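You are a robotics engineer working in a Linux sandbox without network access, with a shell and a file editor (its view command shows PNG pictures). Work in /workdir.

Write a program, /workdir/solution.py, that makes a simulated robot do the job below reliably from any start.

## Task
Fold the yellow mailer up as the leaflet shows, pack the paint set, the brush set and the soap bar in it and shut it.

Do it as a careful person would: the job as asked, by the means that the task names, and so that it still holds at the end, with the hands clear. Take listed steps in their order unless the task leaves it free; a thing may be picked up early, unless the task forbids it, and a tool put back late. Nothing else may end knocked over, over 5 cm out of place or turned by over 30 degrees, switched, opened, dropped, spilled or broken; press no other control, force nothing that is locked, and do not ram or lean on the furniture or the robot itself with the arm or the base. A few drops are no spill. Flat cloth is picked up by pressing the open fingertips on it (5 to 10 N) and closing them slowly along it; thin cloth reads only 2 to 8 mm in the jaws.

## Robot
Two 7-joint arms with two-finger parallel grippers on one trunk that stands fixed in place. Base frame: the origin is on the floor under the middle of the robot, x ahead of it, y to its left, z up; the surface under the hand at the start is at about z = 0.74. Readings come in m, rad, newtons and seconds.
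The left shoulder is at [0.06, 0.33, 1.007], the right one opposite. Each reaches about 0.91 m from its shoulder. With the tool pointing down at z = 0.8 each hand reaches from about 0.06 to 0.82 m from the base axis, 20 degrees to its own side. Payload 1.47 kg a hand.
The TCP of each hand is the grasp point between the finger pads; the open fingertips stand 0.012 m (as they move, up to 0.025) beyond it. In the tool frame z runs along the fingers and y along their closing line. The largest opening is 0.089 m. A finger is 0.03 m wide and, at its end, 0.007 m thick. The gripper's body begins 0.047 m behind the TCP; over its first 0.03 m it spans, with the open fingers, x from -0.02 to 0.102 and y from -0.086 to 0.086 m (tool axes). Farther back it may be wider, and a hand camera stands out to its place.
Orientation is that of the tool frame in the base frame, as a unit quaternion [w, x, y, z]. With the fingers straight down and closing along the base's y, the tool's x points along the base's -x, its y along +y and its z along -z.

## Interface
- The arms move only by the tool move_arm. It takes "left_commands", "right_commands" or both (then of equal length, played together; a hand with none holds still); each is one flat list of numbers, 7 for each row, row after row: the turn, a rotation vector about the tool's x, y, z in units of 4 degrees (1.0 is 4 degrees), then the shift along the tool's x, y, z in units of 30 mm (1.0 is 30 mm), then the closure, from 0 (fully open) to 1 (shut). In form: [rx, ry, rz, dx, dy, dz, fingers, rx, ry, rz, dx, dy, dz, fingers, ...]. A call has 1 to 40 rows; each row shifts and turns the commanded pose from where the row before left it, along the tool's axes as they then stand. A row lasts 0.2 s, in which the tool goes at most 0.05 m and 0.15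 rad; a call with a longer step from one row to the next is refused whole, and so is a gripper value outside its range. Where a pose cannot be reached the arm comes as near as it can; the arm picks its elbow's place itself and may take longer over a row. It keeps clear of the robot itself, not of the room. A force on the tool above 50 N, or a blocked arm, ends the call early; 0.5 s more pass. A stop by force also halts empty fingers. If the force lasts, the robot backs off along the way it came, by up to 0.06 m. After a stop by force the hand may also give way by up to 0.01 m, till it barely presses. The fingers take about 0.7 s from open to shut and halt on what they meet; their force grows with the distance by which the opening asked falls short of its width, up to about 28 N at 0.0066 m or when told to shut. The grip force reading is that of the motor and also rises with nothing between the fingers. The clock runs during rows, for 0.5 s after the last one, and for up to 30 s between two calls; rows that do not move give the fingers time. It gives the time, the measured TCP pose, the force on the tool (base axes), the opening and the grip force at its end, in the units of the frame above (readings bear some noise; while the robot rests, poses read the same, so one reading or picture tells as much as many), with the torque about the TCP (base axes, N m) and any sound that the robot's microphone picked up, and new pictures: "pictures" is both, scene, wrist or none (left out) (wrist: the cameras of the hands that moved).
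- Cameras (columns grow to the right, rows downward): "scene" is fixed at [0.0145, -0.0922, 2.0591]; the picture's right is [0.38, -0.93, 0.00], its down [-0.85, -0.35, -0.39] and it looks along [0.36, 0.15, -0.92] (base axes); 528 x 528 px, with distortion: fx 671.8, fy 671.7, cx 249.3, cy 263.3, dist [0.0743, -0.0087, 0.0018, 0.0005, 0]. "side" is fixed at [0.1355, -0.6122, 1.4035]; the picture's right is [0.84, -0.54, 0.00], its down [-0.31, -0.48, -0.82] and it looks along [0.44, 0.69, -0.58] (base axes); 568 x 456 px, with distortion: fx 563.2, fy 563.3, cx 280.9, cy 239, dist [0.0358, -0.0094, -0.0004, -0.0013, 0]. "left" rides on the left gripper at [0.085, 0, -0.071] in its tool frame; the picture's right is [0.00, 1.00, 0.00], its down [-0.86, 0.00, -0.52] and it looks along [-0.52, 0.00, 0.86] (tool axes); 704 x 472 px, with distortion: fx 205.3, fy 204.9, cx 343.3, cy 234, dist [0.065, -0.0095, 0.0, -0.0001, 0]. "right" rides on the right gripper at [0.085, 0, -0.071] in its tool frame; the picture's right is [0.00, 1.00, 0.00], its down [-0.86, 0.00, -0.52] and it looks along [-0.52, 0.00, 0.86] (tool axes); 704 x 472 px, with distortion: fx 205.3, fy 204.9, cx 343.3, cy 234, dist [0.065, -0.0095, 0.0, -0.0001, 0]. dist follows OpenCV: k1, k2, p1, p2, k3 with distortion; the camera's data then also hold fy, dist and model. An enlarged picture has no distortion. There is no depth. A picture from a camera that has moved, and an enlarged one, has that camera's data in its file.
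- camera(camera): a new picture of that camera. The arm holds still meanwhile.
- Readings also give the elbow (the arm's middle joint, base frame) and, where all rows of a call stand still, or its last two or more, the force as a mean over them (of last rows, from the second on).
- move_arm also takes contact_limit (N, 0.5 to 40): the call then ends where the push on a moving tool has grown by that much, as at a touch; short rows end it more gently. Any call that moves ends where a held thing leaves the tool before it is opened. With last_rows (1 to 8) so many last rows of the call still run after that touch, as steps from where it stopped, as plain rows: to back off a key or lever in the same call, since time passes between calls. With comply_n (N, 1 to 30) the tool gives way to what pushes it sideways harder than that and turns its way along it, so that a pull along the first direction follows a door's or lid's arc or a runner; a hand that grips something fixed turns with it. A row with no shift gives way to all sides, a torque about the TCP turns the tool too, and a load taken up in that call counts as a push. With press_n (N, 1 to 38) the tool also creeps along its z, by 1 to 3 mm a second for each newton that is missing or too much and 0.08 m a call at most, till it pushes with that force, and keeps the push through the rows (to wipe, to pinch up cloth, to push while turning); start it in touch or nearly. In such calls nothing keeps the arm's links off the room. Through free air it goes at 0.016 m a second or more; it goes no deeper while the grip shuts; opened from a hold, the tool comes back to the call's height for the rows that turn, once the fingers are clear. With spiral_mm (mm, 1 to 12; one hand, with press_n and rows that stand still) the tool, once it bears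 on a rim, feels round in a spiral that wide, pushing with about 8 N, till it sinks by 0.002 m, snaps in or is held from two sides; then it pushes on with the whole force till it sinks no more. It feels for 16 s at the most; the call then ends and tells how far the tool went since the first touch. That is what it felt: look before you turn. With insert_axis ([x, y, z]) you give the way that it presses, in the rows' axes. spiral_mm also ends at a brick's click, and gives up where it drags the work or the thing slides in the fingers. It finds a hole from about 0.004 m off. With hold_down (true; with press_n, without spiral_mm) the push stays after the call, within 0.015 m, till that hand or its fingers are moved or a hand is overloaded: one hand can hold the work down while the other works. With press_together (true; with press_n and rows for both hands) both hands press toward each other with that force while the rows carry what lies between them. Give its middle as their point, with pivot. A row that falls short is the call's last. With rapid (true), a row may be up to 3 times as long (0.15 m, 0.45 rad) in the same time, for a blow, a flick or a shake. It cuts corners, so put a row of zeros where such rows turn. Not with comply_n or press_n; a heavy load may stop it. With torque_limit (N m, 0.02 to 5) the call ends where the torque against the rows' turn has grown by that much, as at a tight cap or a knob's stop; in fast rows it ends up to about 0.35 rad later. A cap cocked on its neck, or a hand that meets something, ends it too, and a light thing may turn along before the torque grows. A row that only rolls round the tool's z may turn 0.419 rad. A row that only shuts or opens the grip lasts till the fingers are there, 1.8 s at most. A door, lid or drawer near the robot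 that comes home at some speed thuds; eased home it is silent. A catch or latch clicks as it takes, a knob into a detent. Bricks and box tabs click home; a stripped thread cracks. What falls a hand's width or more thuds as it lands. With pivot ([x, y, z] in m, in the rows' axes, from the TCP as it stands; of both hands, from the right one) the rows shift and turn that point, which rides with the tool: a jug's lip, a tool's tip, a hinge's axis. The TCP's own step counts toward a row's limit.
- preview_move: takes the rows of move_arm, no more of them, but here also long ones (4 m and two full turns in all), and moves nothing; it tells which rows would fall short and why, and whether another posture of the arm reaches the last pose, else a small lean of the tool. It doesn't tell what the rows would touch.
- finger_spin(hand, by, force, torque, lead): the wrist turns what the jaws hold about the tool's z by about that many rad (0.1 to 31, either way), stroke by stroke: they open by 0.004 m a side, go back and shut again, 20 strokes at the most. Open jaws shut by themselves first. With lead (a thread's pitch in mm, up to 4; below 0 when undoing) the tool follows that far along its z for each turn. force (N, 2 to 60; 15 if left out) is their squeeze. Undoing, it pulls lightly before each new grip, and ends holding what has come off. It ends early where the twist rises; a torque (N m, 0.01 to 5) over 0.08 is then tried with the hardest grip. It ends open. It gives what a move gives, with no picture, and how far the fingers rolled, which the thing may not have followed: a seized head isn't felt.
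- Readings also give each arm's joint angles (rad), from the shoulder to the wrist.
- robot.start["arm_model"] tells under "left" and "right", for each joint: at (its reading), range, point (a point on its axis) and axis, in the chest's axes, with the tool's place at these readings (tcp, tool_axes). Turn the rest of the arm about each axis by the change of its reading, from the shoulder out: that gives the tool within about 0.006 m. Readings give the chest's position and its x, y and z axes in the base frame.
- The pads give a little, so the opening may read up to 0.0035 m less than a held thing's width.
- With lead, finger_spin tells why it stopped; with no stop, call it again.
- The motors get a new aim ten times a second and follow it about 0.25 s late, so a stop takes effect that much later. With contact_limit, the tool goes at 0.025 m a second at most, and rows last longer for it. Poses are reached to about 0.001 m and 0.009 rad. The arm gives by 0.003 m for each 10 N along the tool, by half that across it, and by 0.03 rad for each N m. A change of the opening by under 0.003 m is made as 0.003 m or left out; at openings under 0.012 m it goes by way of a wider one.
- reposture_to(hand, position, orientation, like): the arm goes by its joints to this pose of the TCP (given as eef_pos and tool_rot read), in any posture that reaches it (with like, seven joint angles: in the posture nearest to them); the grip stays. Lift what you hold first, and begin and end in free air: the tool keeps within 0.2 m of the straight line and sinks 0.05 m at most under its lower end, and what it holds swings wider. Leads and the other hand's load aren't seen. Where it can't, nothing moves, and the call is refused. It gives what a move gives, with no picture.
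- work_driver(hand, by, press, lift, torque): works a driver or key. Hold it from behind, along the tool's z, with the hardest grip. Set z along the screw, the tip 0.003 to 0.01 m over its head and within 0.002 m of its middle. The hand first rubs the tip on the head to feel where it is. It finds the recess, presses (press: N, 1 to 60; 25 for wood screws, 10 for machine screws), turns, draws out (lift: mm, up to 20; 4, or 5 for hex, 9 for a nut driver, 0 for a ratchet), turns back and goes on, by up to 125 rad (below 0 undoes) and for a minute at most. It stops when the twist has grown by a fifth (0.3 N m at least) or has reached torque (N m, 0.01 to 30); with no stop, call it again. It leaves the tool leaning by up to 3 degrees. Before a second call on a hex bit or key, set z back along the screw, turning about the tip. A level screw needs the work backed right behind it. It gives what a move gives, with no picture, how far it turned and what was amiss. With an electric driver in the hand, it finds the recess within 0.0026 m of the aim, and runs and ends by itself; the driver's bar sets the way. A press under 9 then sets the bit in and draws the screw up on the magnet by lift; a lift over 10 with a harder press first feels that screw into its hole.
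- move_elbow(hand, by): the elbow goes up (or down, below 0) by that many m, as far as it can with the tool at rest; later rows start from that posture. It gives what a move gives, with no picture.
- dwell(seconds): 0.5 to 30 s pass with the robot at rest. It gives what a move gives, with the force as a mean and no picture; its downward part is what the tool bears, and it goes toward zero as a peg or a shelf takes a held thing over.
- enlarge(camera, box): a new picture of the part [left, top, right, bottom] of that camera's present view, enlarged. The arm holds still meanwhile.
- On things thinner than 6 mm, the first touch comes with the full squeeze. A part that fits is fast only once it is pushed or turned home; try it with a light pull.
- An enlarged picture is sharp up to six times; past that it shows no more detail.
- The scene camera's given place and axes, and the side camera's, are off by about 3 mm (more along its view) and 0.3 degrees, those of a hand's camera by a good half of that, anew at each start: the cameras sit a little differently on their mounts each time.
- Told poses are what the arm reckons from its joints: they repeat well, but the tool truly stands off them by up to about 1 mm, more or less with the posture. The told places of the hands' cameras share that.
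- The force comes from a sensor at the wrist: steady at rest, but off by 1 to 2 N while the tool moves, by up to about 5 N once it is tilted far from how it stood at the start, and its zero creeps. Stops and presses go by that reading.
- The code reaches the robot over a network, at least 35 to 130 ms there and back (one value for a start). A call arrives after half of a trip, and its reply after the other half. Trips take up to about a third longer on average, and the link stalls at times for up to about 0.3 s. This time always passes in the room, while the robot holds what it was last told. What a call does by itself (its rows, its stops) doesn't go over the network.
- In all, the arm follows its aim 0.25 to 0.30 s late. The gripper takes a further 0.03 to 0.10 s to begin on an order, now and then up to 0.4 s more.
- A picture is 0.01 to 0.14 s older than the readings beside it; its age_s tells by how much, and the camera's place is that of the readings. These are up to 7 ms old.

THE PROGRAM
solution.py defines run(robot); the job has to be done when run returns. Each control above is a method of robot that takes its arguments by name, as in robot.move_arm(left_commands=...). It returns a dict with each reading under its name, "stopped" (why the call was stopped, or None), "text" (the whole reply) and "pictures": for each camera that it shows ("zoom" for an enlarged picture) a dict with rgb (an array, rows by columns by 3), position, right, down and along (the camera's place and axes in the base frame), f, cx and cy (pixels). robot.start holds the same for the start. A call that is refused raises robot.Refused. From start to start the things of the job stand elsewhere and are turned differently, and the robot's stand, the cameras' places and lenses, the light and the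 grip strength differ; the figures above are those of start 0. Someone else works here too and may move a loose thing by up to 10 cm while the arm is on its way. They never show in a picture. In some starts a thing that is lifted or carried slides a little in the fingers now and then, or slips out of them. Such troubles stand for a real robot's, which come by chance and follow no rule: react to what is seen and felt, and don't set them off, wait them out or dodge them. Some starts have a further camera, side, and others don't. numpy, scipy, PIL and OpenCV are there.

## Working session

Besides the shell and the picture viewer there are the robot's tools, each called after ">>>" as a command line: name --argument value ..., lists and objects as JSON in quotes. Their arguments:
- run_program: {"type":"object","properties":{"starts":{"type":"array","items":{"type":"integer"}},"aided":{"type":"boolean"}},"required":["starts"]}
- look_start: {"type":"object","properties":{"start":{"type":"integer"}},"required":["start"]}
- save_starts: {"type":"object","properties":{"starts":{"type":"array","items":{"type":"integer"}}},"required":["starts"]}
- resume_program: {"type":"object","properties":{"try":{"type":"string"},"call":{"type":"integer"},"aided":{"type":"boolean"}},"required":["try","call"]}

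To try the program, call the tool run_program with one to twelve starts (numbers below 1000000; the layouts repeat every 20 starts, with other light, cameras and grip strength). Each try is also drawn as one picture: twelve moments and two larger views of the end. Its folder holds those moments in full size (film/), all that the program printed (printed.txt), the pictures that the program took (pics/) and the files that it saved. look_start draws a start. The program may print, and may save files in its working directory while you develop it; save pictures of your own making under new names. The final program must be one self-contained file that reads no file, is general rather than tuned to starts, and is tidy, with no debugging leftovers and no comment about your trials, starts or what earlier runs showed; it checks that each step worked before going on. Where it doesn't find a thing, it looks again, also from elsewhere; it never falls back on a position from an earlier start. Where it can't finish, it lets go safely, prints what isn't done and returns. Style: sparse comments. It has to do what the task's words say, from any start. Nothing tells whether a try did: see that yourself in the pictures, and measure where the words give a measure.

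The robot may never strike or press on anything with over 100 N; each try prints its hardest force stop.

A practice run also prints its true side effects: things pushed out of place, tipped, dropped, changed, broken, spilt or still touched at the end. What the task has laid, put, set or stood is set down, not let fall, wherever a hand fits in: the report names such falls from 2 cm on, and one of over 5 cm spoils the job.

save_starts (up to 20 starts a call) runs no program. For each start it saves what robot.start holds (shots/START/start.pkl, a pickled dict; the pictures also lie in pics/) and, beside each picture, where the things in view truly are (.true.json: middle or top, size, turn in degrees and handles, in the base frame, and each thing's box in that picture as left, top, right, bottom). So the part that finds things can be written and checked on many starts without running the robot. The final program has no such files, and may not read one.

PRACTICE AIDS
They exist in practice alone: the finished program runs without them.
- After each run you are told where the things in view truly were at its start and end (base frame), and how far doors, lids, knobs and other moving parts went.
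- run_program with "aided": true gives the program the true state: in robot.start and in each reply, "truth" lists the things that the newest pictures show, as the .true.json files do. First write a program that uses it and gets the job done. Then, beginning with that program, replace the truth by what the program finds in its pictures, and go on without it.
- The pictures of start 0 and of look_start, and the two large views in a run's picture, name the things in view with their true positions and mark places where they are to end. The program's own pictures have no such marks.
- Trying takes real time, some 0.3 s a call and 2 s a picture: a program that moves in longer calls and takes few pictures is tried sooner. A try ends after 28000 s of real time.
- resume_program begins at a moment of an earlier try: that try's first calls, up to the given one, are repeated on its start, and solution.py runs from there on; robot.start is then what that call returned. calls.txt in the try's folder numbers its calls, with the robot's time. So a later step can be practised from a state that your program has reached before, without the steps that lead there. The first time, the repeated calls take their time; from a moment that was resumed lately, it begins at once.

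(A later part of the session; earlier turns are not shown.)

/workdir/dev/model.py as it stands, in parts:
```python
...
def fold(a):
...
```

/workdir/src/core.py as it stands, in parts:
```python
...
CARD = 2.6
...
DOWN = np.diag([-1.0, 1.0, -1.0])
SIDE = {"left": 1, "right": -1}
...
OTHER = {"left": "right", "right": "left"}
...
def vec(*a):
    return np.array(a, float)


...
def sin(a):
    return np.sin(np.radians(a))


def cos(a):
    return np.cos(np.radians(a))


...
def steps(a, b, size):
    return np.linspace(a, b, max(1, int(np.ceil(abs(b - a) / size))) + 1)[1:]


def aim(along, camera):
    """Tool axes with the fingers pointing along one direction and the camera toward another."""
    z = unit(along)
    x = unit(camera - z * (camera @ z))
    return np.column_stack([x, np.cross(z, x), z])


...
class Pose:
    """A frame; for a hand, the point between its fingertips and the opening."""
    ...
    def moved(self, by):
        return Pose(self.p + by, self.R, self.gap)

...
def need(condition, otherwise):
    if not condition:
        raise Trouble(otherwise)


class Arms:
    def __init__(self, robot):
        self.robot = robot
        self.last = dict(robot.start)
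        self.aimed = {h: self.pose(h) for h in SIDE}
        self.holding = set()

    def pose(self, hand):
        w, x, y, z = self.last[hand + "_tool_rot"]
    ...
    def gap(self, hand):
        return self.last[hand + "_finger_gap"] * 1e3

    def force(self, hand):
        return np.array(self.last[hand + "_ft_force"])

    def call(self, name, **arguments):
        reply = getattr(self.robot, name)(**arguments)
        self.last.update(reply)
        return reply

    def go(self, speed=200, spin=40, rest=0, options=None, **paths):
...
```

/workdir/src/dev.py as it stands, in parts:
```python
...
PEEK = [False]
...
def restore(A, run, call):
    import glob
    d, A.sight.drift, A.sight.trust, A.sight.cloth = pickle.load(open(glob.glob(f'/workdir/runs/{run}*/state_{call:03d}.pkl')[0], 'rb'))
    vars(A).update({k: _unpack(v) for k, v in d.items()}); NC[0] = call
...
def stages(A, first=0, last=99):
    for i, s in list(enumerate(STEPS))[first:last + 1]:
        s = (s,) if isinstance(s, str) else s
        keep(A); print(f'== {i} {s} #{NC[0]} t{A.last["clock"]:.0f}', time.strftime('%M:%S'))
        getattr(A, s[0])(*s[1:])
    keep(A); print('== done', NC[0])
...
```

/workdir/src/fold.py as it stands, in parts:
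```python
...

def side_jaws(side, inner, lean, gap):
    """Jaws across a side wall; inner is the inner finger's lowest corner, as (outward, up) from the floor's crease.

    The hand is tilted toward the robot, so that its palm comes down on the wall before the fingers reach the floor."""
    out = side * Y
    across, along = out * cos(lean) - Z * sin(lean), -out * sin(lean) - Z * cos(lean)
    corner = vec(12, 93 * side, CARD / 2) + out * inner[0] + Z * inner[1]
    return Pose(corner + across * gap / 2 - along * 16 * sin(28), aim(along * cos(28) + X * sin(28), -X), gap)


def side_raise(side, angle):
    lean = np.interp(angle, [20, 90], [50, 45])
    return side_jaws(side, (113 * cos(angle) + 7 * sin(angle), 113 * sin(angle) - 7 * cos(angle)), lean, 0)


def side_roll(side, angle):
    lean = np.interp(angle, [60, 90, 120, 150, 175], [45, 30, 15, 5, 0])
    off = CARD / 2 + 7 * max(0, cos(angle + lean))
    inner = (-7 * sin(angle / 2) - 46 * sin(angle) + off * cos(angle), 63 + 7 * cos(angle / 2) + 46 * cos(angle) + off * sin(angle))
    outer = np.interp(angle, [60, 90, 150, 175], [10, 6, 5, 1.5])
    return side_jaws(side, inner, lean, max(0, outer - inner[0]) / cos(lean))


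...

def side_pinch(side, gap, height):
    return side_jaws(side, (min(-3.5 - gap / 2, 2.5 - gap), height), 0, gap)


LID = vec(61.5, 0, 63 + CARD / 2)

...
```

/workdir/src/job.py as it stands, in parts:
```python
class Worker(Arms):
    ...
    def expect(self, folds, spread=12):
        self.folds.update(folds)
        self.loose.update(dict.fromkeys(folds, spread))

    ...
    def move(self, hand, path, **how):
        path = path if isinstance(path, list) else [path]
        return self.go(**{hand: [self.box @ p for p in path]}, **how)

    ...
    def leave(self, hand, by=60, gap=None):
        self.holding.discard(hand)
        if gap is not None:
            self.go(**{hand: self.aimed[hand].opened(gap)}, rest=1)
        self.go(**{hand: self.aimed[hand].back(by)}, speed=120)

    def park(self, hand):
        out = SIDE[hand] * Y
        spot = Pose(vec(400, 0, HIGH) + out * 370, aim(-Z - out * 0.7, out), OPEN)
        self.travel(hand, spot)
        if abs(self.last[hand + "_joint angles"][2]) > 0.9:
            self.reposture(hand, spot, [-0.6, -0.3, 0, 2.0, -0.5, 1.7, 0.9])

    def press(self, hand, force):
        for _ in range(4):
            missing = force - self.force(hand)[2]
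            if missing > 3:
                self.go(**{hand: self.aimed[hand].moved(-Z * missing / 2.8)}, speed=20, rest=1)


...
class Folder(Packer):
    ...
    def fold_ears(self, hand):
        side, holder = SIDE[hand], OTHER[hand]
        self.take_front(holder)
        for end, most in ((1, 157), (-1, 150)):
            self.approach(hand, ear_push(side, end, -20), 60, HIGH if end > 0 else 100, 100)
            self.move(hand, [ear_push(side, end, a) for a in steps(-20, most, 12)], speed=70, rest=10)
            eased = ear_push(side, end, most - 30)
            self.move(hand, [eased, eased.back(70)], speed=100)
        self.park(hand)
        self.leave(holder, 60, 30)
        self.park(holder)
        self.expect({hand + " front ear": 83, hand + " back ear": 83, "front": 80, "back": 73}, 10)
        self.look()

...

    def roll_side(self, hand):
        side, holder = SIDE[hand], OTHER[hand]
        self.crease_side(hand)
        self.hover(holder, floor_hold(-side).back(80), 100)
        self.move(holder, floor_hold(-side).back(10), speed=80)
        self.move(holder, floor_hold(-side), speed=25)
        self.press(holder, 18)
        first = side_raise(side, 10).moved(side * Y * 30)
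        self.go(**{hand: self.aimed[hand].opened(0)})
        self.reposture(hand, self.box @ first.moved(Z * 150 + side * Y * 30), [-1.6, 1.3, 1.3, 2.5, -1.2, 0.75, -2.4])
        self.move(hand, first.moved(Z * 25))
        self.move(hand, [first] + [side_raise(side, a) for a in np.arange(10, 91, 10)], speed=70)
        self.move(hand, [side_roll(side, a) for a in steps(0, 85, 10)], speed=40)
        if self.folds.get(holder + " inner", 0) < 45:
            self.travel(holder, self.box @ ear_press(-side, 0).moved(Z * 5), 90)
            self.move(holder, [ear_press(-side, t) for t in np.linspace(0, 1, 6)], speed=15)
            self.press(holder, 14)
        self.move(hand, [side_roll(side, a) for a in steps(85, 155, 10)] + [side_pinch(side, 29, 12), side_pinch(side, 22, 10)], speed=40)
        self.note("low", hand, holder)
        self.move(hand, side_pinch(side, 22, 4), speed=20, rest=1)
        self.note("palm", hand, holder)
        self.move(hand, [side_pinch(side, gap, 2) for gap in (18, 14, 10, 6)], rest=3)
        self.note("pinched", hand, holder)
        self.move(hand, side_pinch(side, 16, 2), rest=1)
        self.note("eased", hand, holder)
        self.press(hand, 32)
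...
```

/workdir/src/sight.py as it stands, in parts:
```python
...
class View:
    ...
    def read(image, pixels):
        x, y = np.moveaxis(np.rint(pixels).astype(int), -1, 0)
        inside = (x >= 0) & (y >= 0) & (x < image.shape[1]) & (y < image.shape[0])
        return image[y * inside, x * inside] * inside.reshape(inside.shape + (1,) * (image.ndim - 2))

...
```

View /tmp/a.png

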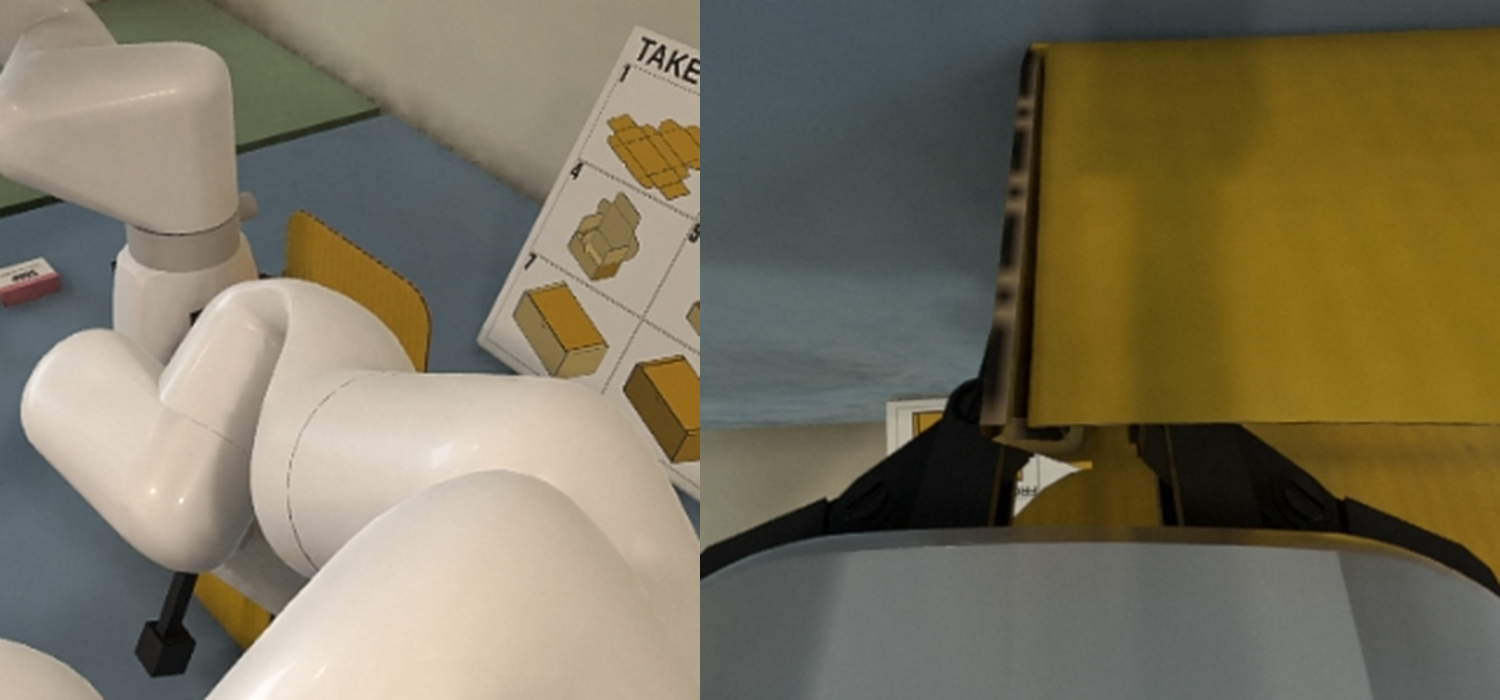

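```bash
cd /workdir; ./mk <<'E'
def trial(A):
    restore(A,'041_start0',171); PEEK[0]=True
    self=A; hand='right'; side, holder = SIDE[hand], OTHER[hand]
    self.move(hand, side_pinch(side, 25, 19), speed=30)
    self.move(hand, [side_jaws(side, (-15,19), -3, 20), side_jaws(side, (-7,19), -7, 14)], speed=20, rest=3)
    self.note('leaned', hand, holder)
    for h in (14,10,6,2):
        self.move(hand, side_jaws(side, (-7,h), -7, 14), speed=20, rest=1)
        self.note(f'h{h}', hand)
    self.press(hand,34); self.note('34', hand)
    self.move(hand, side_jaws(side, (-12,19), -3, 30), speed=30, rest=1)
    self.note('open', hand)
E
```

```text
(no output)
```

>>> resume_program --try "041_start0" --call 171 --aided true

```text
start 0: the program ran to its end; ended at 376 s after 22 calls; force stops 0; side effects: kit box left front ear is still touched; kit box left back ear is still touched; kit box right inner is still touched; kit box left dust is still touched; picture: runs/042_start0/film.png
truly, at the start (base frame, m): yellow mailer middle [0.45, 0.025, 0.741], turned -92.0 degrees; paint set middle [0.398, 0.343, 0.749], turned -175.0 degrees; yellow mailer inside top [0.454, 0.025, 0.743], turned -92.0 degrees; brush set middle [0.649, -0.24, 0.748], turned -14.0 degrees; soap bar middle [0.6, 0.2, 0.749], turned 167.0 degrees; yellow mailer left wall top middle [0.454, 0.185, 0.741], turned to 0.0 degrees (shut 90.0, open 0.0); yellow mailer left inner wall middle [0.455, 0.219, 0.741], turned to 0.0 degrees (shut 90.0, open 0.0); yellow mailer left outer wall middle [0.453, 0.15, 0.741], turned to 0.0 degrees (shut 90.0, open 0.0); yellow mailer left front ear middle [0.361, 0.145, 0.741], turned to -0.0 degrees (shut 90.0, open 0.0);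 yellow mailer right front ear middle [0.354, -0.09, 0.741], turned to -0.0 degrees (shut 90.0, open 0.0); yellow mailer right outer wall middle [0.446, -0.1, 0.741], turned to 0.0 degrees (shut 90.0, open 0.0); yellow mailer right wall top middle [0.445, -0.135, 0.741], turned to 0.0 degrees (shut 90.0, open 0.0); yellow mailer right inner wall middle [0.444, -0.169, 0.741], turned to 0.0 degrees (shut 90.0, open 0.0); yellow mailer left back ear middle [0.545, 0.14, 0.741], turned to 0.0 degrees (shut 90.0, open 0.0); yellow mailer front wall middle [0.357, 0.028, 0.741], turned to 0.0 degrees (shut 90.0, open 0.0); yellow mailer right back ear middle [0.538, -0.095, 0.741], turned to 0.0 degrees (shut 90.0, open 0.0)
truly, at the end (base frame, m): yellow mailer middle [0.473, -0.009, 0.744], turned -89.0 degrees; paint set middle [0.354, 0.41, 0.749], turned 180.0 degrees; yellow mailer inside top [0.477, -0.009, 0.745], turned -89.0 degrees; brush set middle [0.471, -0.41, 0.748], turned -180.0 degrees; yellow mailer right inner wall middle [0.475, -0.087, 0.779], turned to 76.9 degrees (shut 90.0, open 0.0); yellow mailer right outer wall middle [0.475, -0.102, 0.778], turned to 89.0 degrees (shut 90.0, open 0.0); yellow mailer right wall top middle [0.475, -0.098, 0.809], turned to 87.9 degrees (shut 90.0, open 0.0); yellow mailer right front ear middle [0.441, -0.099, 0.776], turned to 89.5 degrees (shut 90.0, open 0.0); yellow mailer right back ear middle [0.509, -0.097, 0.776], turned to 89.5 degrees (shut 90.0, open 0.0); yellow mailer left back ear middle [0.506, 0.088, 0.771], turned to 77.8 degrees (shut 90.0, open 0.0); yellow mailer left front ear middle [0.437, 0.088, 0.771], turned to 75.5 degrees (shut 90.0, open 0.0); yellow mailer left outer wall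 middle [0.471, 0.116, 0.742], turned to 1.4 degrees (shut 90.0, open 0.0); yellow mailer left lid wing middle [0.538, 0.101, 0.865], turned to -1.3 degrees (shut 90.0, open 0.0); yellow mailer left wall top middle [0.47, 0.151, 0.742], turned to -0.0 degrees (shut 90.0, open 0.0); yellow mailer front wall middle [0.412, -0.009, 0.775], turned to 90.6 degrees (shut 90.0, open 0.0); yellow mailer right lid wing middle [0.541, -0.11, 0.87], turned to 0.3 degrees (shut 90.0, open 0.0)
truly, parts that move: yellow mailer left wall top turns from 90 (shut) to 0 (open) degrees: 0 at the start, 0 to 0 on the way, -0 at the end; yellow mailer left inner wall turns from 90 (shut) to 0 (open) degrees: 0 at the start, 0 to 0 on the way, -0 at the end; yellow mailer left outer wall turns from 90 (shut) to 0 (open) degrees: 0 at the start, 0 to 2.1 on the way, 1.4 at the end; yellow mailer left front ear turns from 90 (shut) to 0 (open) degrees: -0 at the start, -0 to 82.6 on the way, 75.5 at the end; yellow mailer right front ear turns from 90 (shut) to 0 (open) degrees: -0 at the start, -0 to 104 on the way, 89.5 at the end; yellow mailer right outer wall turns from 90 (shut) to 0 (open) degrees: 0 at the start, 0 to 93 on the way, 89 at the end; yellow mailer right wall top turns from 90 (shut) to 0 (open) degrees: 0 at the start, 0 to 98.2 on the way, 87.9 at the end; yellow mailer right inner wall turns from 90 (shut) to 0 (open) degrees: 0 at the start, 0 to 76.9 on the way, 76.9 at the end
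   leaned #175 r [ 11.8 -86.3  34. ] g24.8 F[0.4 4.9 5.2] l [ 2.6 94.2 46.5] g28.6 F[-0.9 -0.1  8.6] [472.  -4.   0.] front:90.0 lbe:82.2 lfe:80.4 lo:2.1 rbe:90.0 rfe:90.0 ri:70.7 ro:90.4 rt:91.1 
   h14 #178 r [ 11.8 -87.1  30. ] g25.2 F[-0.5  1.2  8.5] [472.  -5.   0.] front:90.0 lbe:81.8 lfe:79.9 rbe:93.4 rfe:93.3 ri:72.1 ro:90.5 rt:90.0 
   h10 #181 r [ 12.2 -87.8  27.7] g25.2 F[-1.  -0.4 11.7] [472.  -5.   0.] front:90.0 lbe:81.1 lfe:79.2 rbe:94.2 rfe:94.0 ri:73.3 ro:90.5 rt:89.1 
 #182 t371 r [483.1 -87.9  27.7] e[ 0.2  3.  12.1] a3.0 F[-4.5 -6.2 20.4] g25.2 
   h6 #184 r [ 12.3 -87.8  27.7] g25.2 F[-4.5 -6.2 20.4] [472.  -5.   0.] front:90.0 lbe:81.1 lfe:79.2 rbe:94.2 rfe:94.0 ri:74.1 ro:90.5 rt:88.5 
   h2 #187 r [ 12.3 -87.9  27.7] g25.5 F[-4.2 -7.6 27.9] [472.  -4.   0.] front:90.0 lbe:81.1 lfe:79.2 rbe:94.2 rfe:94.0 ri:74.9 ro:90.5 rt:87.9 
   34 #190 r [ 12.5 -87.9  27.4] g25.5 F[-5.2 -8.4 32.4] [472.  -4.   0.] front:90.0 lbe:81.1 lfe:79.2 rbe:94.2 rfe:94.0 ri:75.7 ro:90.5 rt:87.4 
   open #193 r [ 12.3 -95.5  28.5] g29.9 F[-0.3  2.4 -0.8] [473.  -9.   1.] front:90.6 lbe:77.8 lfe:75.5 rbe:89.5 rfe:89.5 ri:76.9 ro:89.0 rt:87.9
```

```bash
cd /workdir; python3 - <<'E'
s=open('src/fold.py').read()
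old=s[s.index('def side_jaws'):s.index('def side_raise')]
new='''def side_jaws(side, inner, lean, gap):
    """Jaws across a side wall; inner is the inner finger's tip, as (outward, up) from the floor's crease."""
    out = side * Y
    across = out * cos(lean) - Z * sin(lean)
    tip = vec(-6, 93 * side, CARD / 2) + out * inner[0] + Z * inner[1]
    return Pose(tip + across * gap / 2, aim(-out * sin(lean) - Z * cos(lean), -X), gap)


'''
s=s.replace(old,new)
open('src/fold.py','w').write(s)
s=open('src/job.py').read()
s=s.replace('[-1.6, 1.3, 1.3, 2.5, -1.2, 0.75, -2.4]','[-1.6, 1.3, 1.2, 2.45, -0.7, 0.7, -2.9]')
open('src/job.py','w').write(s)
E
./mk <<'E'
def trial(A):
    restore(A,'038_start0',183); PEEK[0]=True
    self=A; hand='right'; side, holder = SIDE[hand], OTHER[hand]
    self.move(hand, side_jaws(side, (-7,11), -7, 14), speed=20, spin=20, rest=3)
    self.note('leaned', hand, holder)
    for h in (7,3,-1,-5):
        self.move(hand, side_jaws(side, (-7,h), -7, 14), speed=20, rest=1)
        self.note(f'h{h}', hand)
        if self.force(hand)[2]>30: break
    self.move(hand, side_jaws(side, (-20,12), -3, 30), speed=30, rest=1)
    self.note('open', hand)
E
```

```text
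(no output)
```

>>> resume_program --try "038_start0" --call 183 --aided true

```text
start 0: the program ran to its end; ended at 376 s after 18 calls; force stops 0; side effects: kit box left front ear is still touched; kit box left back ear is still touched; kit box left dust is still touched; picture: runs/043_start0/film.png
truly, at the start (base frame, m): yellow mailer middle [0.45, 0.025, 0.741], turned -92.0 degrees; paint set middle [0.398, 0.343, 0.749], turned -175.0 degrees; yellow mailer inside top [0.454, 0.025, 0.743], turned -92.0 degrees; brush set middle [0.649, -0.24, 0.748], turned -14.0 degrees; soap bar middle [0.6, 0.2, 0.749], turned 167.0 degrees; yellow mailer left wall top middle [0.454, 0.185, 0.741], turned to 0.0 degrees (shut 90.0, open 0.0); yellow mailer left inner wall middle [0.455, 0.219, 0.741], turned to 0.0 degrees (shut 90.0, open 0.0); yellow mailer left outer wall middle [0.453, 0.15, 0.741], turned to 0.0 degrees (shut 90.0, open 0.0); yellow mailer left front ear middle [0.361, 0.145, 0.741], turned to -0.0 degrees (shut 90.0, open 0.0); yellow mailer right front ear middle [0.354, -0.09, 0.741], turned to -0.0 degrees (shut 90.0, open 0.0); yellow mailer right outer wall middle [0.446, -0.1, 0.741], turned to 0.0 degrees (shut 90.0, open 0.0); yellow mailer right wall top middle [0.445, -0.135, 0.741], turned to 0.0 degrees (shut 90.0, open 0.0); yellow mailer right inner wall middle [0.444, -0.169, 0.741], turned to 0.0 degrees (shut 90.0, open 0.0); yellow mailer left back ear middle [0.545, 0.14, 0.741], turned to 0.0 degrees (shut 90.0, open 0.0); yellow mailer front wall middle [0.357, 0.028, 0.741], turned to 0.0 degrees (shut 90.0, open 0.0); yellow mailer right back ear middle [0.538, -0.095, 0.741], turned to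 0.0 degrees (shut 90.0, open 0.0)
truly, at the end (base frame, m): yellow mailer middle [0.473, -0.001, 0.742], turned -90.0 degrees; paint set middle [0.354, 0.41, 0.749], turned 180.0 degrees; yellow mailer inside top [0.477, -0.001, 0.743], turned -90.0 degrees; brush set middle [0.471, -0.41, 0.748], turned -180.0 degrees; soap bar middle [0.471, 0.45, 0.749], turned -180.0 degrees; yellow mailer right inner wall middle [0.473, -0.087, 0.775], turned to 98.7 degrees (shut 90.0, open 0.0); yellow mailer right outer wall middle [0.474, -0.094, 0.773], turned to 89.6 degrees (shut 90.0, open 0.0); yellow mailer right wall top middle [0.473, -0.091, 0.805], turned to 80.6 degrees (shut 90.0, open 0.0); yellow mailer left back ear middle [0.506, 0.092, 0.771], turned to 84.8 degrees (shut 90.0, open 0.0); yellow mailer left front ear middle [0.439, 0.092, 0.771], turned to 83.7 degrees (shut 90.0, open 0.0); yellow mailer left outer wall middle [0.472, 0.124, 0.742], turned to 0.2 degrees (shut 90.0, open 0.0); yellow mailer left lid wing middle [0.538, 0.105, 0.865], turned to -0.7 degrees (shut 90.0, open 0.0); yellow mailer left wall top middle [0.472, 0.159, 0.742], turned to -0.0 degrees (shut 90.0, open 0.0); yellow mailer front wall middle [0.412, -0.001, 0.773], turned to 91.2 degrees (shut 90.0, open 0.0); yellow mailer back wall middle [0.534, 0.0, 0.773], turned to 91.2 degrees (shut 90.0, open 0.0); yellow mailer right lid wing middle [0.539, -0.106, 0.865], turned to 0.3 degrees (shut 90.0, open 0.0)
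truly, parts that move: yellow mailer left wall top turns from 90 (shut) to 0 (open) degrees: 0 at the start, 0 to 0 on the way, -0 at the end; yellow mailer left inner wall turns from 90 (shut) to 0 (open) degrees: 0 at the start, 0 to 0 on the way, -0 at the end; yellow mailer left outer wall turns from 90 (shut) to 0 (open) degrees: 0 at the start, 0 to 0.2 on the way, 0.2 at the end; yellow mailer left front ear turns from 90 (shut) to 0 (open) degrees: -0 at the start, -0 to 84.1 on the way, 83.7 at the end; yellow mailer right front ear turns from 90 (shut) to 0 (open) degrees: -0 at the start, -0 to 89.6 on the way, 89.6 at the end; yellow mailer right outer wall turns from 90 (shut) to 0 (open) degrees: 0 at the start, 0 to 90.4 on the way, 89.6 at the end; yellow mailer right wall top turns from 90 (shut) to 0 (open) degrees: 0 at the start, 0 to 99.1 on the way, 80.6 at the end; yellow mailer right inner wall turns from 90 (shut) to 0 (open) degrees: 0 at the start, 0 to 110.4 on the way, 98.7 at the end
   leaned #186 r [ -5.8 -93.1  12.8] g15.0 F[-0.3  1.1 -0.5] l [ 3.  93.5 46.1] g27.9 F[-1.4  0.3  9.8] [473.  -1.   0.] back:91.2 front:91.2 lbe:84.9 lfe:83.8 rfe:89.6 ri:102.6 ro:89.8 rt:77.4 
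   h7 #189 r [ -6.3 -93.1   9. ] g15.0 F[0.3 0.9 0.8] [473.  -1.   0.] back:91.2 front:91.2 lbe:84.9 lfe:83.7 ri:100.5 ro:89.7 rt:79.6 
 #190 SOUND heard: click, click
   h3 #192 r [ -6.6 -93.1   4.7] g14.3 F[-0.2  0.4  0.6] [473.  -1.   0.] back:91.2 front:91.2 lbe:84.9 lfe:83.7 ri:99.7 ro:89.7 rt:80.4 
   h-1 #195 r [ -6.3 -92.4   4.2] g15.0 F[-2.5 -0.5  7.1] [473.  -1.   0.] back:91.2 front:91.2 lbe:84.9 lfe:83.7 ri:99.4 ro:89.7 rt:80.4 
   h-5 #198 r [ -6.2 -91.3   3.3] g15.6 F[-5.6 -2.5 14. ] [473.  -1.   0.] back:91.2 front:91.2 lbe:84.8 lfe:83.6 ri:99.3 ro:90.4 rt:80.5 
   open #201 r [ -6.2 -88.   13.5] g29.9 F[-0.2  0.2 -0.1] [473.  -1.   0.] back:91.2 front:91.2 lbe:84.8 lfe:83.7 ri:98.7 ro:89.6 rt:80.6
```

```bash
cd /workdir; python3 - <<'E'
s=open('src/fold.py').read()
old=s[s.index('def side_pinch'):s.index('LID = vec')]
new='''def side_pinch(side, gap, lean, height=7):
    """The outer finger lies against the top of the wall and the inner one bears on the wall's foot."""
    return side_jaws(side, (min(2 - gap - 58 * sin(lean), -3.5 - gap / 2), height + gap * sin(lean)), lean, gap)


'''
s=s.replace(old,new)
open('src/fold.py','w').write(s)
s=open('src/job.py').read()
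a=s.index('        self.move(hand, [side_roll(side, a) for a in steps(85, 155, 10)]'); b=s.index('        self.park(holder)\n        self.park(hand)\n        self.expect({f"{hand} {part}"')
s=s[:a]+'''        self.move(hand, [side_roll(side, a) for a in steps(85, 155, 10)] + [side_pinch(side, 33, -5)], speed=40)
        self.note("low", hand, holder)
        self.move(hand, [side_pinch(side, *s) for s in ((29, -4), (25, -2), (21, -1), (17, 0), (13, 0), (8, 0), (0, 0))], rest=3)
        self.note("pinched", hand, holder)
        need(8 < self.gap(hand) < 14, f"the {hand} side wall isn't doubled over")
        self.move(hand, side_jaws(side, (-7, 7), -7, 14), spin=20, rest=3)
        self.note("leaned", hand)
        self.move(hand, side_jaws(side, (-7, 0), -7, 14), speed=15, rest=1)
        self.note("down", hand)
        self.move(hand, side_pinch(side, 32, 0, 12).moved(side * Y * 6), speed=30)
        self.leave(hand, 70)
        self.leave(holder, 70)
        self.move(hand, [Pose([-4, 89 * side, z], DOWN, 0) for z in (82, 80, 78, 76, 66)], speed=30)
        self.press(hand, 32)
        self.note("seated", hand)
        self.leave(hand, 50)
'''+s[b:]
open('src/job.py','w').write(s)
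E
./mk <<'E'
def trial(A):
    restore(A,'036_start0',136); PEEK[0]=True
    stages(A,6)
E
```

```text
(no output)
```

>>> resume_program --try "036_start0" --call 136 --aided true

```text
start 0: the program ran to its end; ended at 504 s after 134 calls; force stops 0; side effects: kit soap is still touched; kit box right inner is still touched; picture: runs/044_start0/film.png
truly, at the start (base frame, m): yellow mailer middle [0.45, 0.025, 0.741], turned -92.0 degrees; paint set middle [0.398, 0.343, 0.749], turned -175.0 degrees; yellow mailer inside top [0.454, 0.025, 0.743], turned -92.0 degrees; brush set middle [0.649, -0.24, 0.748], turned -14.0 degrees; soap bar middle [0.6, 0.2, 0.749], turned 167.0 degrees; yellow mailer left wall top middle [0.454, 0.185, 0.741], turned to 0.0 degrees (shut 90.0, open 0.0); yellow mailer left inner wall middle [0.455, 0.219, 0.741], turned to 0.0 degrees (shut 90.0, open 0.0); yellow mailer left outer wall middle [0.453, 0.15, 0.741], turned to 0.0 degrees (shut 90.0, open 0.0); yellow mailer left front ear middle [0.361, 0.145, 0.741], turned to -0.0 degrees (shut 90.0, open 0.0); yellow mailer right front ear middle [0.354, -0.09, 0.741], turned to -0.0 degrees (shut 90.0, open 0.0); yellow mailer right outer wall middle [0.446, -0.1, 0.741], turned to 0.0 degrees (shut 90.0, open 0.0); yellow mailer right wall top middle [0.445, -0.135, 0.741], turned to 0.0 degrees (shut 90.0, open 0.0); yellow mailer right inner wall middle [0.444, -0.169, 0.741], turned to 0.0 degrees (shut 90.0, open 0.0); yellow mailer left back ear middle [0.545, 0.14, 0.741], turned to 0.0 degrees (shut 90.0, open 0.0); yellow mailer front wall middle [0.357, 0.028, 0.741], turned to 0.0 degrees (shut 90.0, open 0.0); yellow mailer right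 back ear middle [0.538, -0.095, 0.741], turned to 0.0 degrees (shut 90.0, open 0.0)
truly, at the end (base frame, m): yellow mailer middle [0.47, -0.02, 0.741], turned -86.0 degrees; paint set middle [0.354, 0.41, 0.749], turned 180.0 degrees; yellow mailer inside top [0.474, -0.02, 0.743], turned -86.0 degrees; brush set middle [0.471, -0.41, 0.748], turned -180.0 degrees; soap bar middle [0.465, -0.053, 0.763], turned 4.0 degrees; yellow mailer front wall middle [0.405, -0.025, 0.773], turned to 83.5 degrees (shut 90.0, open 0.0); yellow mailer right front ear middle [0.439, -0.117, 0.775], turned to 81.5 degrees (shut 90.0, open 0.0); yellow mailer right inner wall middle [0.478, -0.125, 0.804], turned to 64.9 degrees (shut 90.0, open 0.0); yellow mailer right back ear middle [0.515, -0.11, 0.775], turned to 83.2 degrees (shut 90.0, open 0.0); yellow mailer back wall middle [0.535, -0.015, 0.773], turned to 83.4 degrees (shut 90.0, open 0.0); yellow mailer right outer wall middle [0.478, -0.134, 0.765], turned to 47.9 degrees (shut 90.0, open 0.0); yellow mailer right wall top middle [0.48, -0.155, 0.792], turned to 50.1 degrees (shut 90.0, open 0.0); yellow mailer lid middle [0.546, -0.015, 0.864], turned to -0.7 degrees (shut 90.0, open 0.0); yellow mailer left inner wall middle [0.464, 0.066, 0.776], turned to 106.6 degrees (shut 90.0, open 0.0); yellow mailer left wall top middle [0.464, 0.07, 0.806], turned to 72.5 degrees (shut 90.0, open 0.0); yellow mailer left outer wall middle [0.463, 0.073, 0.773], turned to 89.8 degrees (shut 90.0, open 0.0)
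truly, parts that move: yellow mailer left wall top turns from 90 (shut) to 0 (open) degrees: 0 at the start, 0 to 87.7 on the way, 72.5 at the end; yellow mailer left inner wall turns from 90 (shut) to 0 (open) degrees: 0 at the start, 0 to 110.3 on the way, 106.6 at the end; yellow mailer left outer wall turns from 90 (shut) to 0 (open) degrees: 0 at the start, 0 to 90.4 on the way, 89.8 at the end; yellow mailer left front ear turns from 90 (shut) to 0 (open) degrees: -0 at the start, -0 to 90 on the way, 89.5 at the end; yellow mailer right front ear turns from 90 (shut) to 0 (open) degrees: -0 at the start, -0 to 102.8 on the way, 81.5 at the end; yellow mailer right outer wall turns from 90 (shut) to 0 (open) degrees: 0 at the start, 0 to 92.8 on the way, 47.9 at the end; yellow mailer right wall top turns from 90 (shut) to 0 (open) degrees: 0 at the start, 0 to 98.2 on the way, 50.1 at the end; yellow mailer right inner wall turns from 90 (shut) to 0 (open) degrees: 0 at the start, 0 to 110.5 on the way, 64.9 at the end
2.8 rbe:89.6 rfe:89.6 ri:109.6 ro:89.9 rt:69.2 
   down #180 r [ -5.3 -92.5   4.5] g15.0 F[ 0.  -0.6  4.8] [473.  -1.   0.] back:91.1 front:91.3 lbe:83.8 lfe:82.7 rbe:89.6 rfe:89.6 ri:109.4 ro:89.9 rt:69.2 
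   seated #188 r [ -4.4 -87.3  67. ] g0.0 F[-8.8 -7.9 30.2] [473.   0.   0.] back:83.2 front:83.1 lbe:82.5 lfe:80.6 rbe:90.7 rfe:91.3 ri:106.9 ro:90.5 rt:69.4 
  look #195 0.95 [472.9   0.3   0. ] err [-0.1  0.3  0. ]  lbe:82/87 lfe:81/84 ri:106/90 rt:70/90
== 7 ('roll_side', 'left') #195 t394 37:48
  look #199 0.86 [472.9  -0.1   0. ] err [-0.1 -0.1  0. ]  back:83 front:83/88 lfe:81/84 ri:106/90 rt:70/90
  look #211 0.89 [470.1   0.9   0.3] err [ 0.1 -0.1  0.3]  back:83 lfe:82 ri:106/90 rt:70/90
   low #224 l [-6.4 83.9  7.3] g31.6 F[-0.8 -1.1  1. ] r [ -5.4 -36.4   5.4] g31.3 F[-4.8 -3.4 16.2] [471.   2.   0.] front:86.4 lbe:89.6 lfe:89.6 li:74.1 lo:89.9 lt:87.7 rbe:89.5 rfe:89.5 ri:105.8 ro:89.6 rt:69.9 
   pinched #227 l [-5.9 91.7  8. ] g9.2 F[-0.5  4.9  0.6] r [ -5.  -36.6   5.5] g31.3 F[-4.3 -3.7 15.7] [471.   2.   0.] front:86.3 lbe:89.7 lfe:89.7 li:110.3 lo:90.1 lt:69.7 rbe:89.5 rfe:89.5 ri:105.8 ro:89.6 rt:69.9 
   leaned #230 l [-6.4 93.2  9.2] g15.0 F[ 0.8  1.3 -0.3] [471.   2.   0.] front:86.2 lbe:89.6 lfe:89.6 li:108.0 lo:89.9 lt:71.1 rbe:89.5 rfe:89.5 ri:105.8 ro:89.6 rt:69.9 
   down #233 l [-6.9 93.2  4.1] g14.3 F[-0.1  1.5  4.5] [471.   2.   0.] front:86.2 lbe:89.8 lfe:89.8 li:106.8 lo:90.2 lt:72.2 rbe:89.5 rfe:89.5 ri:105.7 ro:89.6 rt:69.9 
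 #236 t448 r [462.9 -46.9  54.3] e[ -0.4   0.9 -11.4] a0.2 F[-0.5  0.  -0.4] g29.9 stopped in row 3 (right hand): the held thing left the tool; the commanded pose is now the measured one
   seated #244 l [-3.7 88.8 22.8] g0.0 F[-0.9  1.2  5. ] [470. -20.   4.] back:83.4 front:83.4 lbe:89.8 lfe:89.9 li:106.6 lo:90.3 lt:72.5 rbe:83.6 rfe:82.7 ri:62.9 ro:51.2 
  look #252 0.83 [470.5 -19.6   4.2] err [0.5 0.4 0.2]  li:107/90 lt:72/90 rbe:84/90 rfe:83/90 ri:63/90 ro:51/89 rt:51/90
== 8 ('pack', 'soap bar') #252 t475 39:38
  look #263 0.84 [469.9 -20.3   4.2] err [-0.1 -0.3  0.2]  back:83 front:83/87 li:107/90 lt:72/90 rfe:83/90
 #267 t503 l [465.7 -52.4  22.3] e[ 1.4  0.6 13.4] a0.6 F[-0.4 -0.1 -0.2] g40.1 stopped in row 2 (left hand): the force on the tool changed by as much as was asked; the commanded pose now li
TROUBLE #267 the soap bar doesn't go all the way down [ 1.1  0.6 -0.4  1.9  0.3  0.8 -2.5] [-0.  -0.3 -0.4  2.3  0.4  1.4  1. ]
back:83 front:84 li:107 lt:72 rbe:83 rfe:82 ri:65 ro:48 rt:50
```

```bash
cd /workdir; python3 - <<'E'
s=open('src/fold.py').read()
old=s[s.index('def side_pinch'):s.index('LID = vec')]
new='''def side_pinch(side, gap, lean, height=8):
    """The outer finger lies against the outer wall and the inner one bears on the inner wall's foot."""
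    return side_jaws(side, (min(2 - gap - 40 * sin(lean), -3.3 - gap / 2), height + gap * sin(lean)), lean, gap)


'''
s=s.replace(old,new)
open('src/fold.py','w').write(s)
s=open('src/core.py').read()
s=s.replace('''        self.holding = set()
''','''        self.holding = set()
        self.clicks = 0
''')
s=s.replace('''        self.last.update(reply)
''','''        self.last.update(reply)
        self.clicks += sum(line.count("click") for line in reply["text"].splitlines() if line.startswith("heard"))
''')
open('src/core.py','w').write(s)
s=open('src/job.py').read()
a=s.index('        self.move(hand, [side_roll(side, a) for a in steps(85, 155, 10)]'); b=s.index('        self.park(holder)\n        self.park(hand)\n        self.expect({f"{hand} {part}"')
s=s[:a]+'''        self.move(hand, [side_roll(side, a) for a in steps(85, 145, 10)], speed=40)
        self.clicks = 0
        for _ in range(3):
            self.lock_tabs(hand)
            if self.clicks:
                break
        self.move(hand, side_pinch(side, 32, 0, 12).moved(side * Y * 8), speed=30)
        self.leave(hand, 70)
        self.leave(holder, 70)
        self.move(hand, [Pose([-4, 89 * side, z], DOWN, 0) for z in (82, 80, 78, 76, 66)], speed=30)
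        self.press(hand, 32)
        self.note("seated", hand)
        self.leave(hand, 50)
'''+s[b:]
s=s.replace('''    def roll_side(self, hand):''','''    def lock_tabs(self, hand):
        """Swings the inner wall's tabs over their slots; leaning the eased jaws keeps them there while the hand slides down."""
        side = SIDE[hand]
        self.move(hand, [side_roll(side, 155), side_pinch(side, 33, -5)], speed=40)
        self.note("low", hand)
        self.move(hand, [side_pinch(side, *s) for s in ((29, -4), (25, -2), (21, -1), (17, 0), (13, 0), (8, 0), (0, 0))], rest=3)
        self.note("pinched", hand)
        if self.gap(hand) < 14:
            self.move(hand, [side_jaws(side, (-7, height), lean, 14) for height, lean in ((8, -6), (5, -11), (0, -6))], spin=3, rest=1)
            self.note("swept", hand)

    def roll_side(self, hand):''')
open('src/job.py','w').write(s)
E
./mk <<'E'
def trial(A):
    restore(A,'036_start0',136); PEEK[0]=True
    stages(A,6)
E
```

```text
(no output)
```

>>> resume_program --try "036_start0" --call 136 --aided true

```text
start 0: the program ran to its end; ended at 561 s after 149 calls; force stops 1, the hardest at 50 N; side effects: kit paints is still touched; kit soap is still touched; picture: runs/045_start0/film.png
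truly, at the start (base frame, m): yellow mailer middle [0.45, 0.025, 0.741], turned -92.0 degrees; paint set middle [0.398, 0.343, 0.749], turned -175.0 degrees; yellow mailer inside top [0.454, 0.025, 0.743], turned -92.0 degrees; brush set middle [0.649, -0.24, 0.748], turned -14.0 degrees; soap bar middle [0.6, 0.2, 0.749], turned 167.0 degrees; yellow mailer left wall top middle [0.454, 0.185, 0.741], turned to 0.0 degrees (shut 90.0, open 0.0); yellow mailer left inner wall middle [0.455, 0.219, 0.741], turned to 0.0 degrees (shut 90.0, open 0.0); yellow mailer left outer wall middle [0.453, 0.15, 0.741], turned to 0.0 degrees (shut 90.0, open 0.0); yellow mailer left front ear middle [0.361, 0.145, 0.741], turned to -0.0 degrees (shut 90.0, open 0.0); yellow mailer right front ear middle [0.354, -0.09, 0.741], turned to -0.0 degrees (shut 90.0, open 0.0); yellow mailer right outer wall middle [0.446, -0.1, 0.741], turned to 0.0 degrees (shut 90.0, open 0.0); yellow mailer right wall top middle [0.445, -0.135, 0.741], turned to 0.0 degrees (shut 90.0, open 0.0); yellow mailer right inner wall middle [0.444, -0.169, 0.741], turned to 0.0 degrees (shut 90.0, open 0.0); yellow mailer left back ear middle [0.545, 0.14, 0.741], turned to 0.0 degrees (shut 90.0, open 0.0); yellow mailer front wall middle [0.357, 0.028, 0.741], turned to 0.0 degrees (shut 90.0, open 0.0); yellow mailer right back ear middle [0.538, -0.095, 0.741], turned to 0.0 degrees (shut 90.0, open 0.0)
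truly, at the end (base frame, m): yellow mailer middle [0.471, 0.002, 0.741], turned -89.0 degrees; paint set middle [0.471, 0.026, 0.754], turned 1.0 degrees; yellow mailer inside top [0.475, 0.002, 0.743], turned -89.0 degrees; brush set middle [0.471, -0.41, 0.748], turned -180.0 degrees; soap bar middle [0.462, -0.031, 0.752], turned 1.0 degrees; yellow mailer left inner wall middle [0.47, 0.088, 0.773], turned to 86.5 degrees (shut 90.0, open 0.0); yellow mailer back wall middle [0.533, 0.003, 0.773], turned to 89.3 degrees (shut 90.0, open 0.0); yellow mailer front wall middle [0.409, 0.001, 0.773], turned to 89.2 degrees (shut 90.0, open 0.0); yellow mailer left outer wall middle [0.47, 0.095, 0.773], turned to 89.6 degrees (shut 90.0, open 0.0); yellow mailer left wall top middle [0.47, 0.092, 0.804], turned to 92.8 degrees (shut 90.0, open 0.0); yellow mailer left front ear middle [0.435, 0.092, 0.772], turned to 89.5 degrees (shut 90.0, open 0.0); yellow mailer lid middle [0.534, 0.003, 0.864], turned to -0.3 degrees (shut 90.0, open 0.0); yellow mailer right inner wall middle [0.472, -0.084, 0.773], turned to 86.5 degrees (shut 90.0, open 0.0); yellow mailer right outer wall middle [0.472, -0.092, 0.773], turned to 89.6 degrees (shut 90.0, open 0.0); yellow mailer right wall top middle [0.472, -0.088, 0.804], turned to 92.9 degrees (shut 90.0, open 0.0); yellow mailer right front ear middle [0.437, -0.089, 0.772], turned to 89.5 degrees (shut 90.0, open 0.0)
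truly, parts that move: yellow mailer left wall top turns from 90 (shut) to 0 (open) degrees: 0 at the start, 0 to 98.4 on the way, 92.8 at the end; yellow mailer left inner wall turns from 90 (shut) to 0 (open) degrees: 0 at the start, 0 to 109.4 on the way, 86.5 at the end; yellow mailer left outer wall turns from 90 (shut) to 0 (open) degrees: 0 at the start, 0 to 90.5 on the way, 89.6 at the end; yellow mailer left front ear turns from 90 (shut) to 0 (open) degrees: -0 at the start, -0 to 90.1 on the way, 89.5 at the end; yellow mailer right front ear turns from 90 (shut) to 0 (open) degrees: -0 at the start, -0 to 102.4 on the way, 89.5 at the end; yellow mailer right outer wall turns from 90 (shut) to 0 (open) degrees: 0 at the start, 0 to 92.7 on the way, 89.6 at the end; yellow mailer right wall top turns from 90 (shut) to 0 (open) degrees: 0 at the start, 0 to 98 on the way, 92.9 at the end; yellow mailer right inner wall turns from 90 (shut) to 0 (open) degrees: 0 at the start, 0 to 109 on the way, 86.5 at the end
.9] g9.2 F[-0.7  2.1  2.3] [472.   0.   0.] back:90.8 front:90.7 lbe:84.8 lfe:83.3 rbe:89.6 rfe:89.6 ri:109.0 ro:90.0 rt:71.1 
 #176 SOUND heard: click, click
   swept #178 r [ -5.2 -93.4   4. ] g13.6 F[-0.9  0.4  4.8] [472.   0.   0.] back:90.8 front:90.7 lbe:84.3 lfe:82.7 rbe:89.6 rfe:89.6 ri:99.9 ro:89.7 rt:80.4 
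   seated #187 r [ -2.9 -88.2  65.3] g0.0 F[-7.2 -8.5 32. ] [474.   1.   0.] back:90.5 front:90.7 lbe:83.2 lfe:80.7 rbe:90.1 rfe:90.1 ri:86.4 ro:90.5 rt:93.9 
  look #194 0.96 [473.4   1.1  -0.3] err [-0.6  0.1 -0.3]  lbe:83/87 lfe:81/84 ri:86/90 rt:93
== 7 ('roll_side', 'left') #194 t401 21:14
  look #198 0.90 [473.5   0.6  -0.3] err [-0.5 -0.4 -0.3]  lbe:83/87 lfe:81/84 ri:86/90 rt:93
  look #210 0.92 [468.6   2.1   0.4] err [-0.4  0.1  0.4]  lbe:83/87 lfe:82 ri:86/90 rt:93
 #221 t447 l [461.6  80.2  28.5] e[-0.6 -0.3  1.4] a0.4 F[-0.1 -0.9  1.6] g39.4 stopped in row 6 (left hand): the held thing left the tool; the commanded pose is now the measured one
   low #225 l [-5.3 82.6  8.1] g32.6 F[-0.8  1.5  3.8] [470.   2.   0.] back:89.1 front:88.4 lbe:89.5 lfe:89.5 li:62.3 lo:89.3 lt:98.4 rfe:89.5 ri:86.5 ro:89.6 rt:92.9 
   pinched #228 l [-6.2 89.6  8.9] g9.2 F[ 0.7 -2.6  2.5] [470.   1.   1.] back:89.1 front:88.4 lbe:89.6 lfe:89.6 li:109.4 lo:90.0 lt:70.7 rfe:89.5 ri:86.5 ro:89.6 rt:92.9 
 #229 SOUND heard: click, click
   swept #231 l [-4.9 92.   3.5] g14.3 F[-0.4 -0.7  6.2] [470.   2.   1.] back:89.2 front:89.0 lbe:89.6 lfe:89.6 li:100.3 lo:89.7 lt:79.8 rfe:89.5 ri:86.5 ro:89.6 rt:92.9 
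   seated #240 l [-3.9 87.3 64.8] g0.0 F[-7.5  7.9 32. ] [471.   1.   1.] front:89.2 lbe:90.1 lfe:90.1 li:86.4 lo:90.5 lt:93.9 rfe:89.5 ri:86.5 ro:89.6 rt:92.9 
  look #248 0.95 [471.    2.1   0.8] err [-0.   0.1 -0.2]  li:86/90 lt:93 ri:86/90 rt:93
== 8 ('pack', 'soap bar') #248 t491 23:23
  look #259 0.93 [470.4   1.3   0.8] err [-0.6 -0.7 -0.2]  li:86/90 lt:93 ri:86/90 rt:93
== 9 ('pack', 'paint set') #267 t533 24:00
  look #278 0.95 [470.6   1.3   0.8] err [-0.4 -0.7 -0.2]  li:86/90 lt:93 ri:86/90 rt:93
 #282 t561 l [473.1  27.1  13.2] e[0.9 0.9 4.2] a0.3 F[-1.1  0.9  2.3] g52.0 stopped in row 3 (left hand): the force on the tool passed its limit at 50 N (the readings are from after the 
TROUBLE #282 stopped in row 3 (left hand): the force on the tool passed its limit at 50 N (the readings are from after the stop); the commanded pose is now the measured one [ 0.7  0.4 -0.1  2.1  0.1  0.6 -2.5] [-0.  -0.3 -0.4  2.3  0.4  1.4  1. ]
li:86 lt:93 ri:86 rt:93
```

```bash
cd /workdir; dev/log | cut -c1-260 | head -30
```

```text
== 6 ('roll_side', 'right') #136 t310 19:02
  look #140 0.90 [470.    0.6   0.1] err [-1.   0.6  0.1]  back:72 front:80 lbe:83/87 lfe:82 rbe:84 rfe:83
  look #152 0.87 [470.3   0.7   0. ] err [-0.7  0.7  0. ]  back:71 front:80 lbe:83/87 lfe:82 rbe:83 rfe:82
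   low #172 r [ -5.7 -83.3   9.1] g32.3 F[-0.1 -0.6  2.6] [472.   0.   0.] back:90.7 front:90.5 lbe:84.4 lfe:82.9 rbe:89.5 rfe:89.5 ri:62.9 ro:89.1 rt:98.0 
   pinched #175 r [ -5.9 -90.5   9.9] g9.2 F[-0.7  2.1  2.3] [472.   0.   0.] back:90.8 front:90.7 lbe:84.8 lfe:83.3 rbe:89.6 rfe:89.6 ri:109.0 ro:90.0 rt:71.1 
 #176 SOUND heard: click, click
   swept #178 r [ -5.2 -93.4   4. ] g13.6 F[-0.9  0.4  4.8] [472.   0.   0.] back:90.8 front:90.7 lbe:84.3 lfe:82.7 rbe:89.6 rfe:89.6 ri:99.9 ro:89.7 rt:80.4 
   seated #187 r [ -2.9 -88.2  65.3] g0.0 F[-7.2 -8.5 32. ] [474.   1.   0.] back:90.5 front:90.7 lbe:83.2 lfe:80.7 rbe:90.1 rfe:90.1 ri:86.4 ro:90.5 rt:93.9 
  look #194 0.96 [473.4   1.1  -0.3] err [-0.6  0.1 -0.3]  lbe:83/87 lfe:81/84 ri:86/90 rt:93
== 7 ('roll_side', 'left') #194 t401 21:14
  look #198 0.90 [473.5   0.6  -0.3] err [-0.5 -0.4 -0.3]  lbe:83/87 lfe:81/84 ri:86/90 rt:93
  look #210 0.92 [468.6   2.1   0.4] err [-0.4  0.1  0.4]  lbe:83/87 lfe:82 ri:86/90 rt:93
 #221 t447 l [461.6  80.2  28.5] e[-0.6 -0.3  1.4] a0.4 F[-0.1 -0.9  1.6] g39.4 stopped in row 6 (left hand): the held thing left the tool; the commanded pose is now the measured one
   low #225 l [-5.3 82.6  8.1] g32.6 F[-0.8  1.5  3.8] [470.   2.   0.] back:89.1 front:88.4 lbe:89.5 lfe:89.5 li:62.3 lo:89.3 lt:98.4 rfe:89.5 ri:86.5 ro:89.6 rt:92.9 
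   pinched #228 l [-6.2 89.6  8.9] g9.2 F[ 0.7 -2.6  2.5] [470.   1.   1.] back:89.1 front:88.4 lbe:89.6 lfe:89.6 li:109.4 lo:90.0 lt:70.7 rfe:89.5 ri:86.5 ro:89.6 rt:92.9 
 #229 SOUND heard: click, click
   swept #231 l [-4.9 92.   3.5] g14.3 F[-0.4 -0.7  6.2] [470.   2.   1.] back:89.2 front:89.0 lbe:89.6 lfe:89.6 li:100.3 lo:89.7 lt:79.8 rfe:89.5 ri:86.5 ro:89.6 rt:92.9 
   seated #240 l [-3.9 87.3 64.8] g0.0 F[-7.5  7.9 32. ] [471.   1.   1.] front:89.2 lbe:90.1 lfe:90.1 li:86.4 lo:90.5 lt:93.9 rfe:89.5 ri:86.5 ro:89.6 rt:92.9 
  look #248 0.95 [471.    2.1   0.8] err [-0.   0.1 -0.2]  li:86/90 lt:93 ri:86/90 rt:93
== 8 ('pack', 'soap bar') #248 t491 23:23
  look #259 0.93 [470.4   1.3   0.8] err [-0.6 -0.7 -0.2]  li:86/90 lt:93 ri:86/90 rt:93
== 9 ('pack', 'paint set') #267 t533 24:00
  look #278 0.95 [470.6   1.3   0.8] err [-0.4 -0.7 -0.2]  li:86/90 lt:93 ri:86/90 rt:93
 #282 t561 l [473.1  27.1  13.2] e[0.9 0.9 4.2] a0.3 F[-1.1  0.9  2.3] g52.0 stopped in row 3 (left hand): the force on the tool passed its limit at 50 N (the readings are from after the 
TROUBLE #282 stopped in row 3 (left hand): the force on the tool passed its limit at 50 N (the readings are from after the stop); the commanded pose is now the measured one [ 0.7  0.4 -0.1  2.1  0.1  0.6 -2.5] [-0.  -0.3 -0.4  2.3  0.4  1.4  1. ]
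li:86 lt:93 ri:86 rt:93
```

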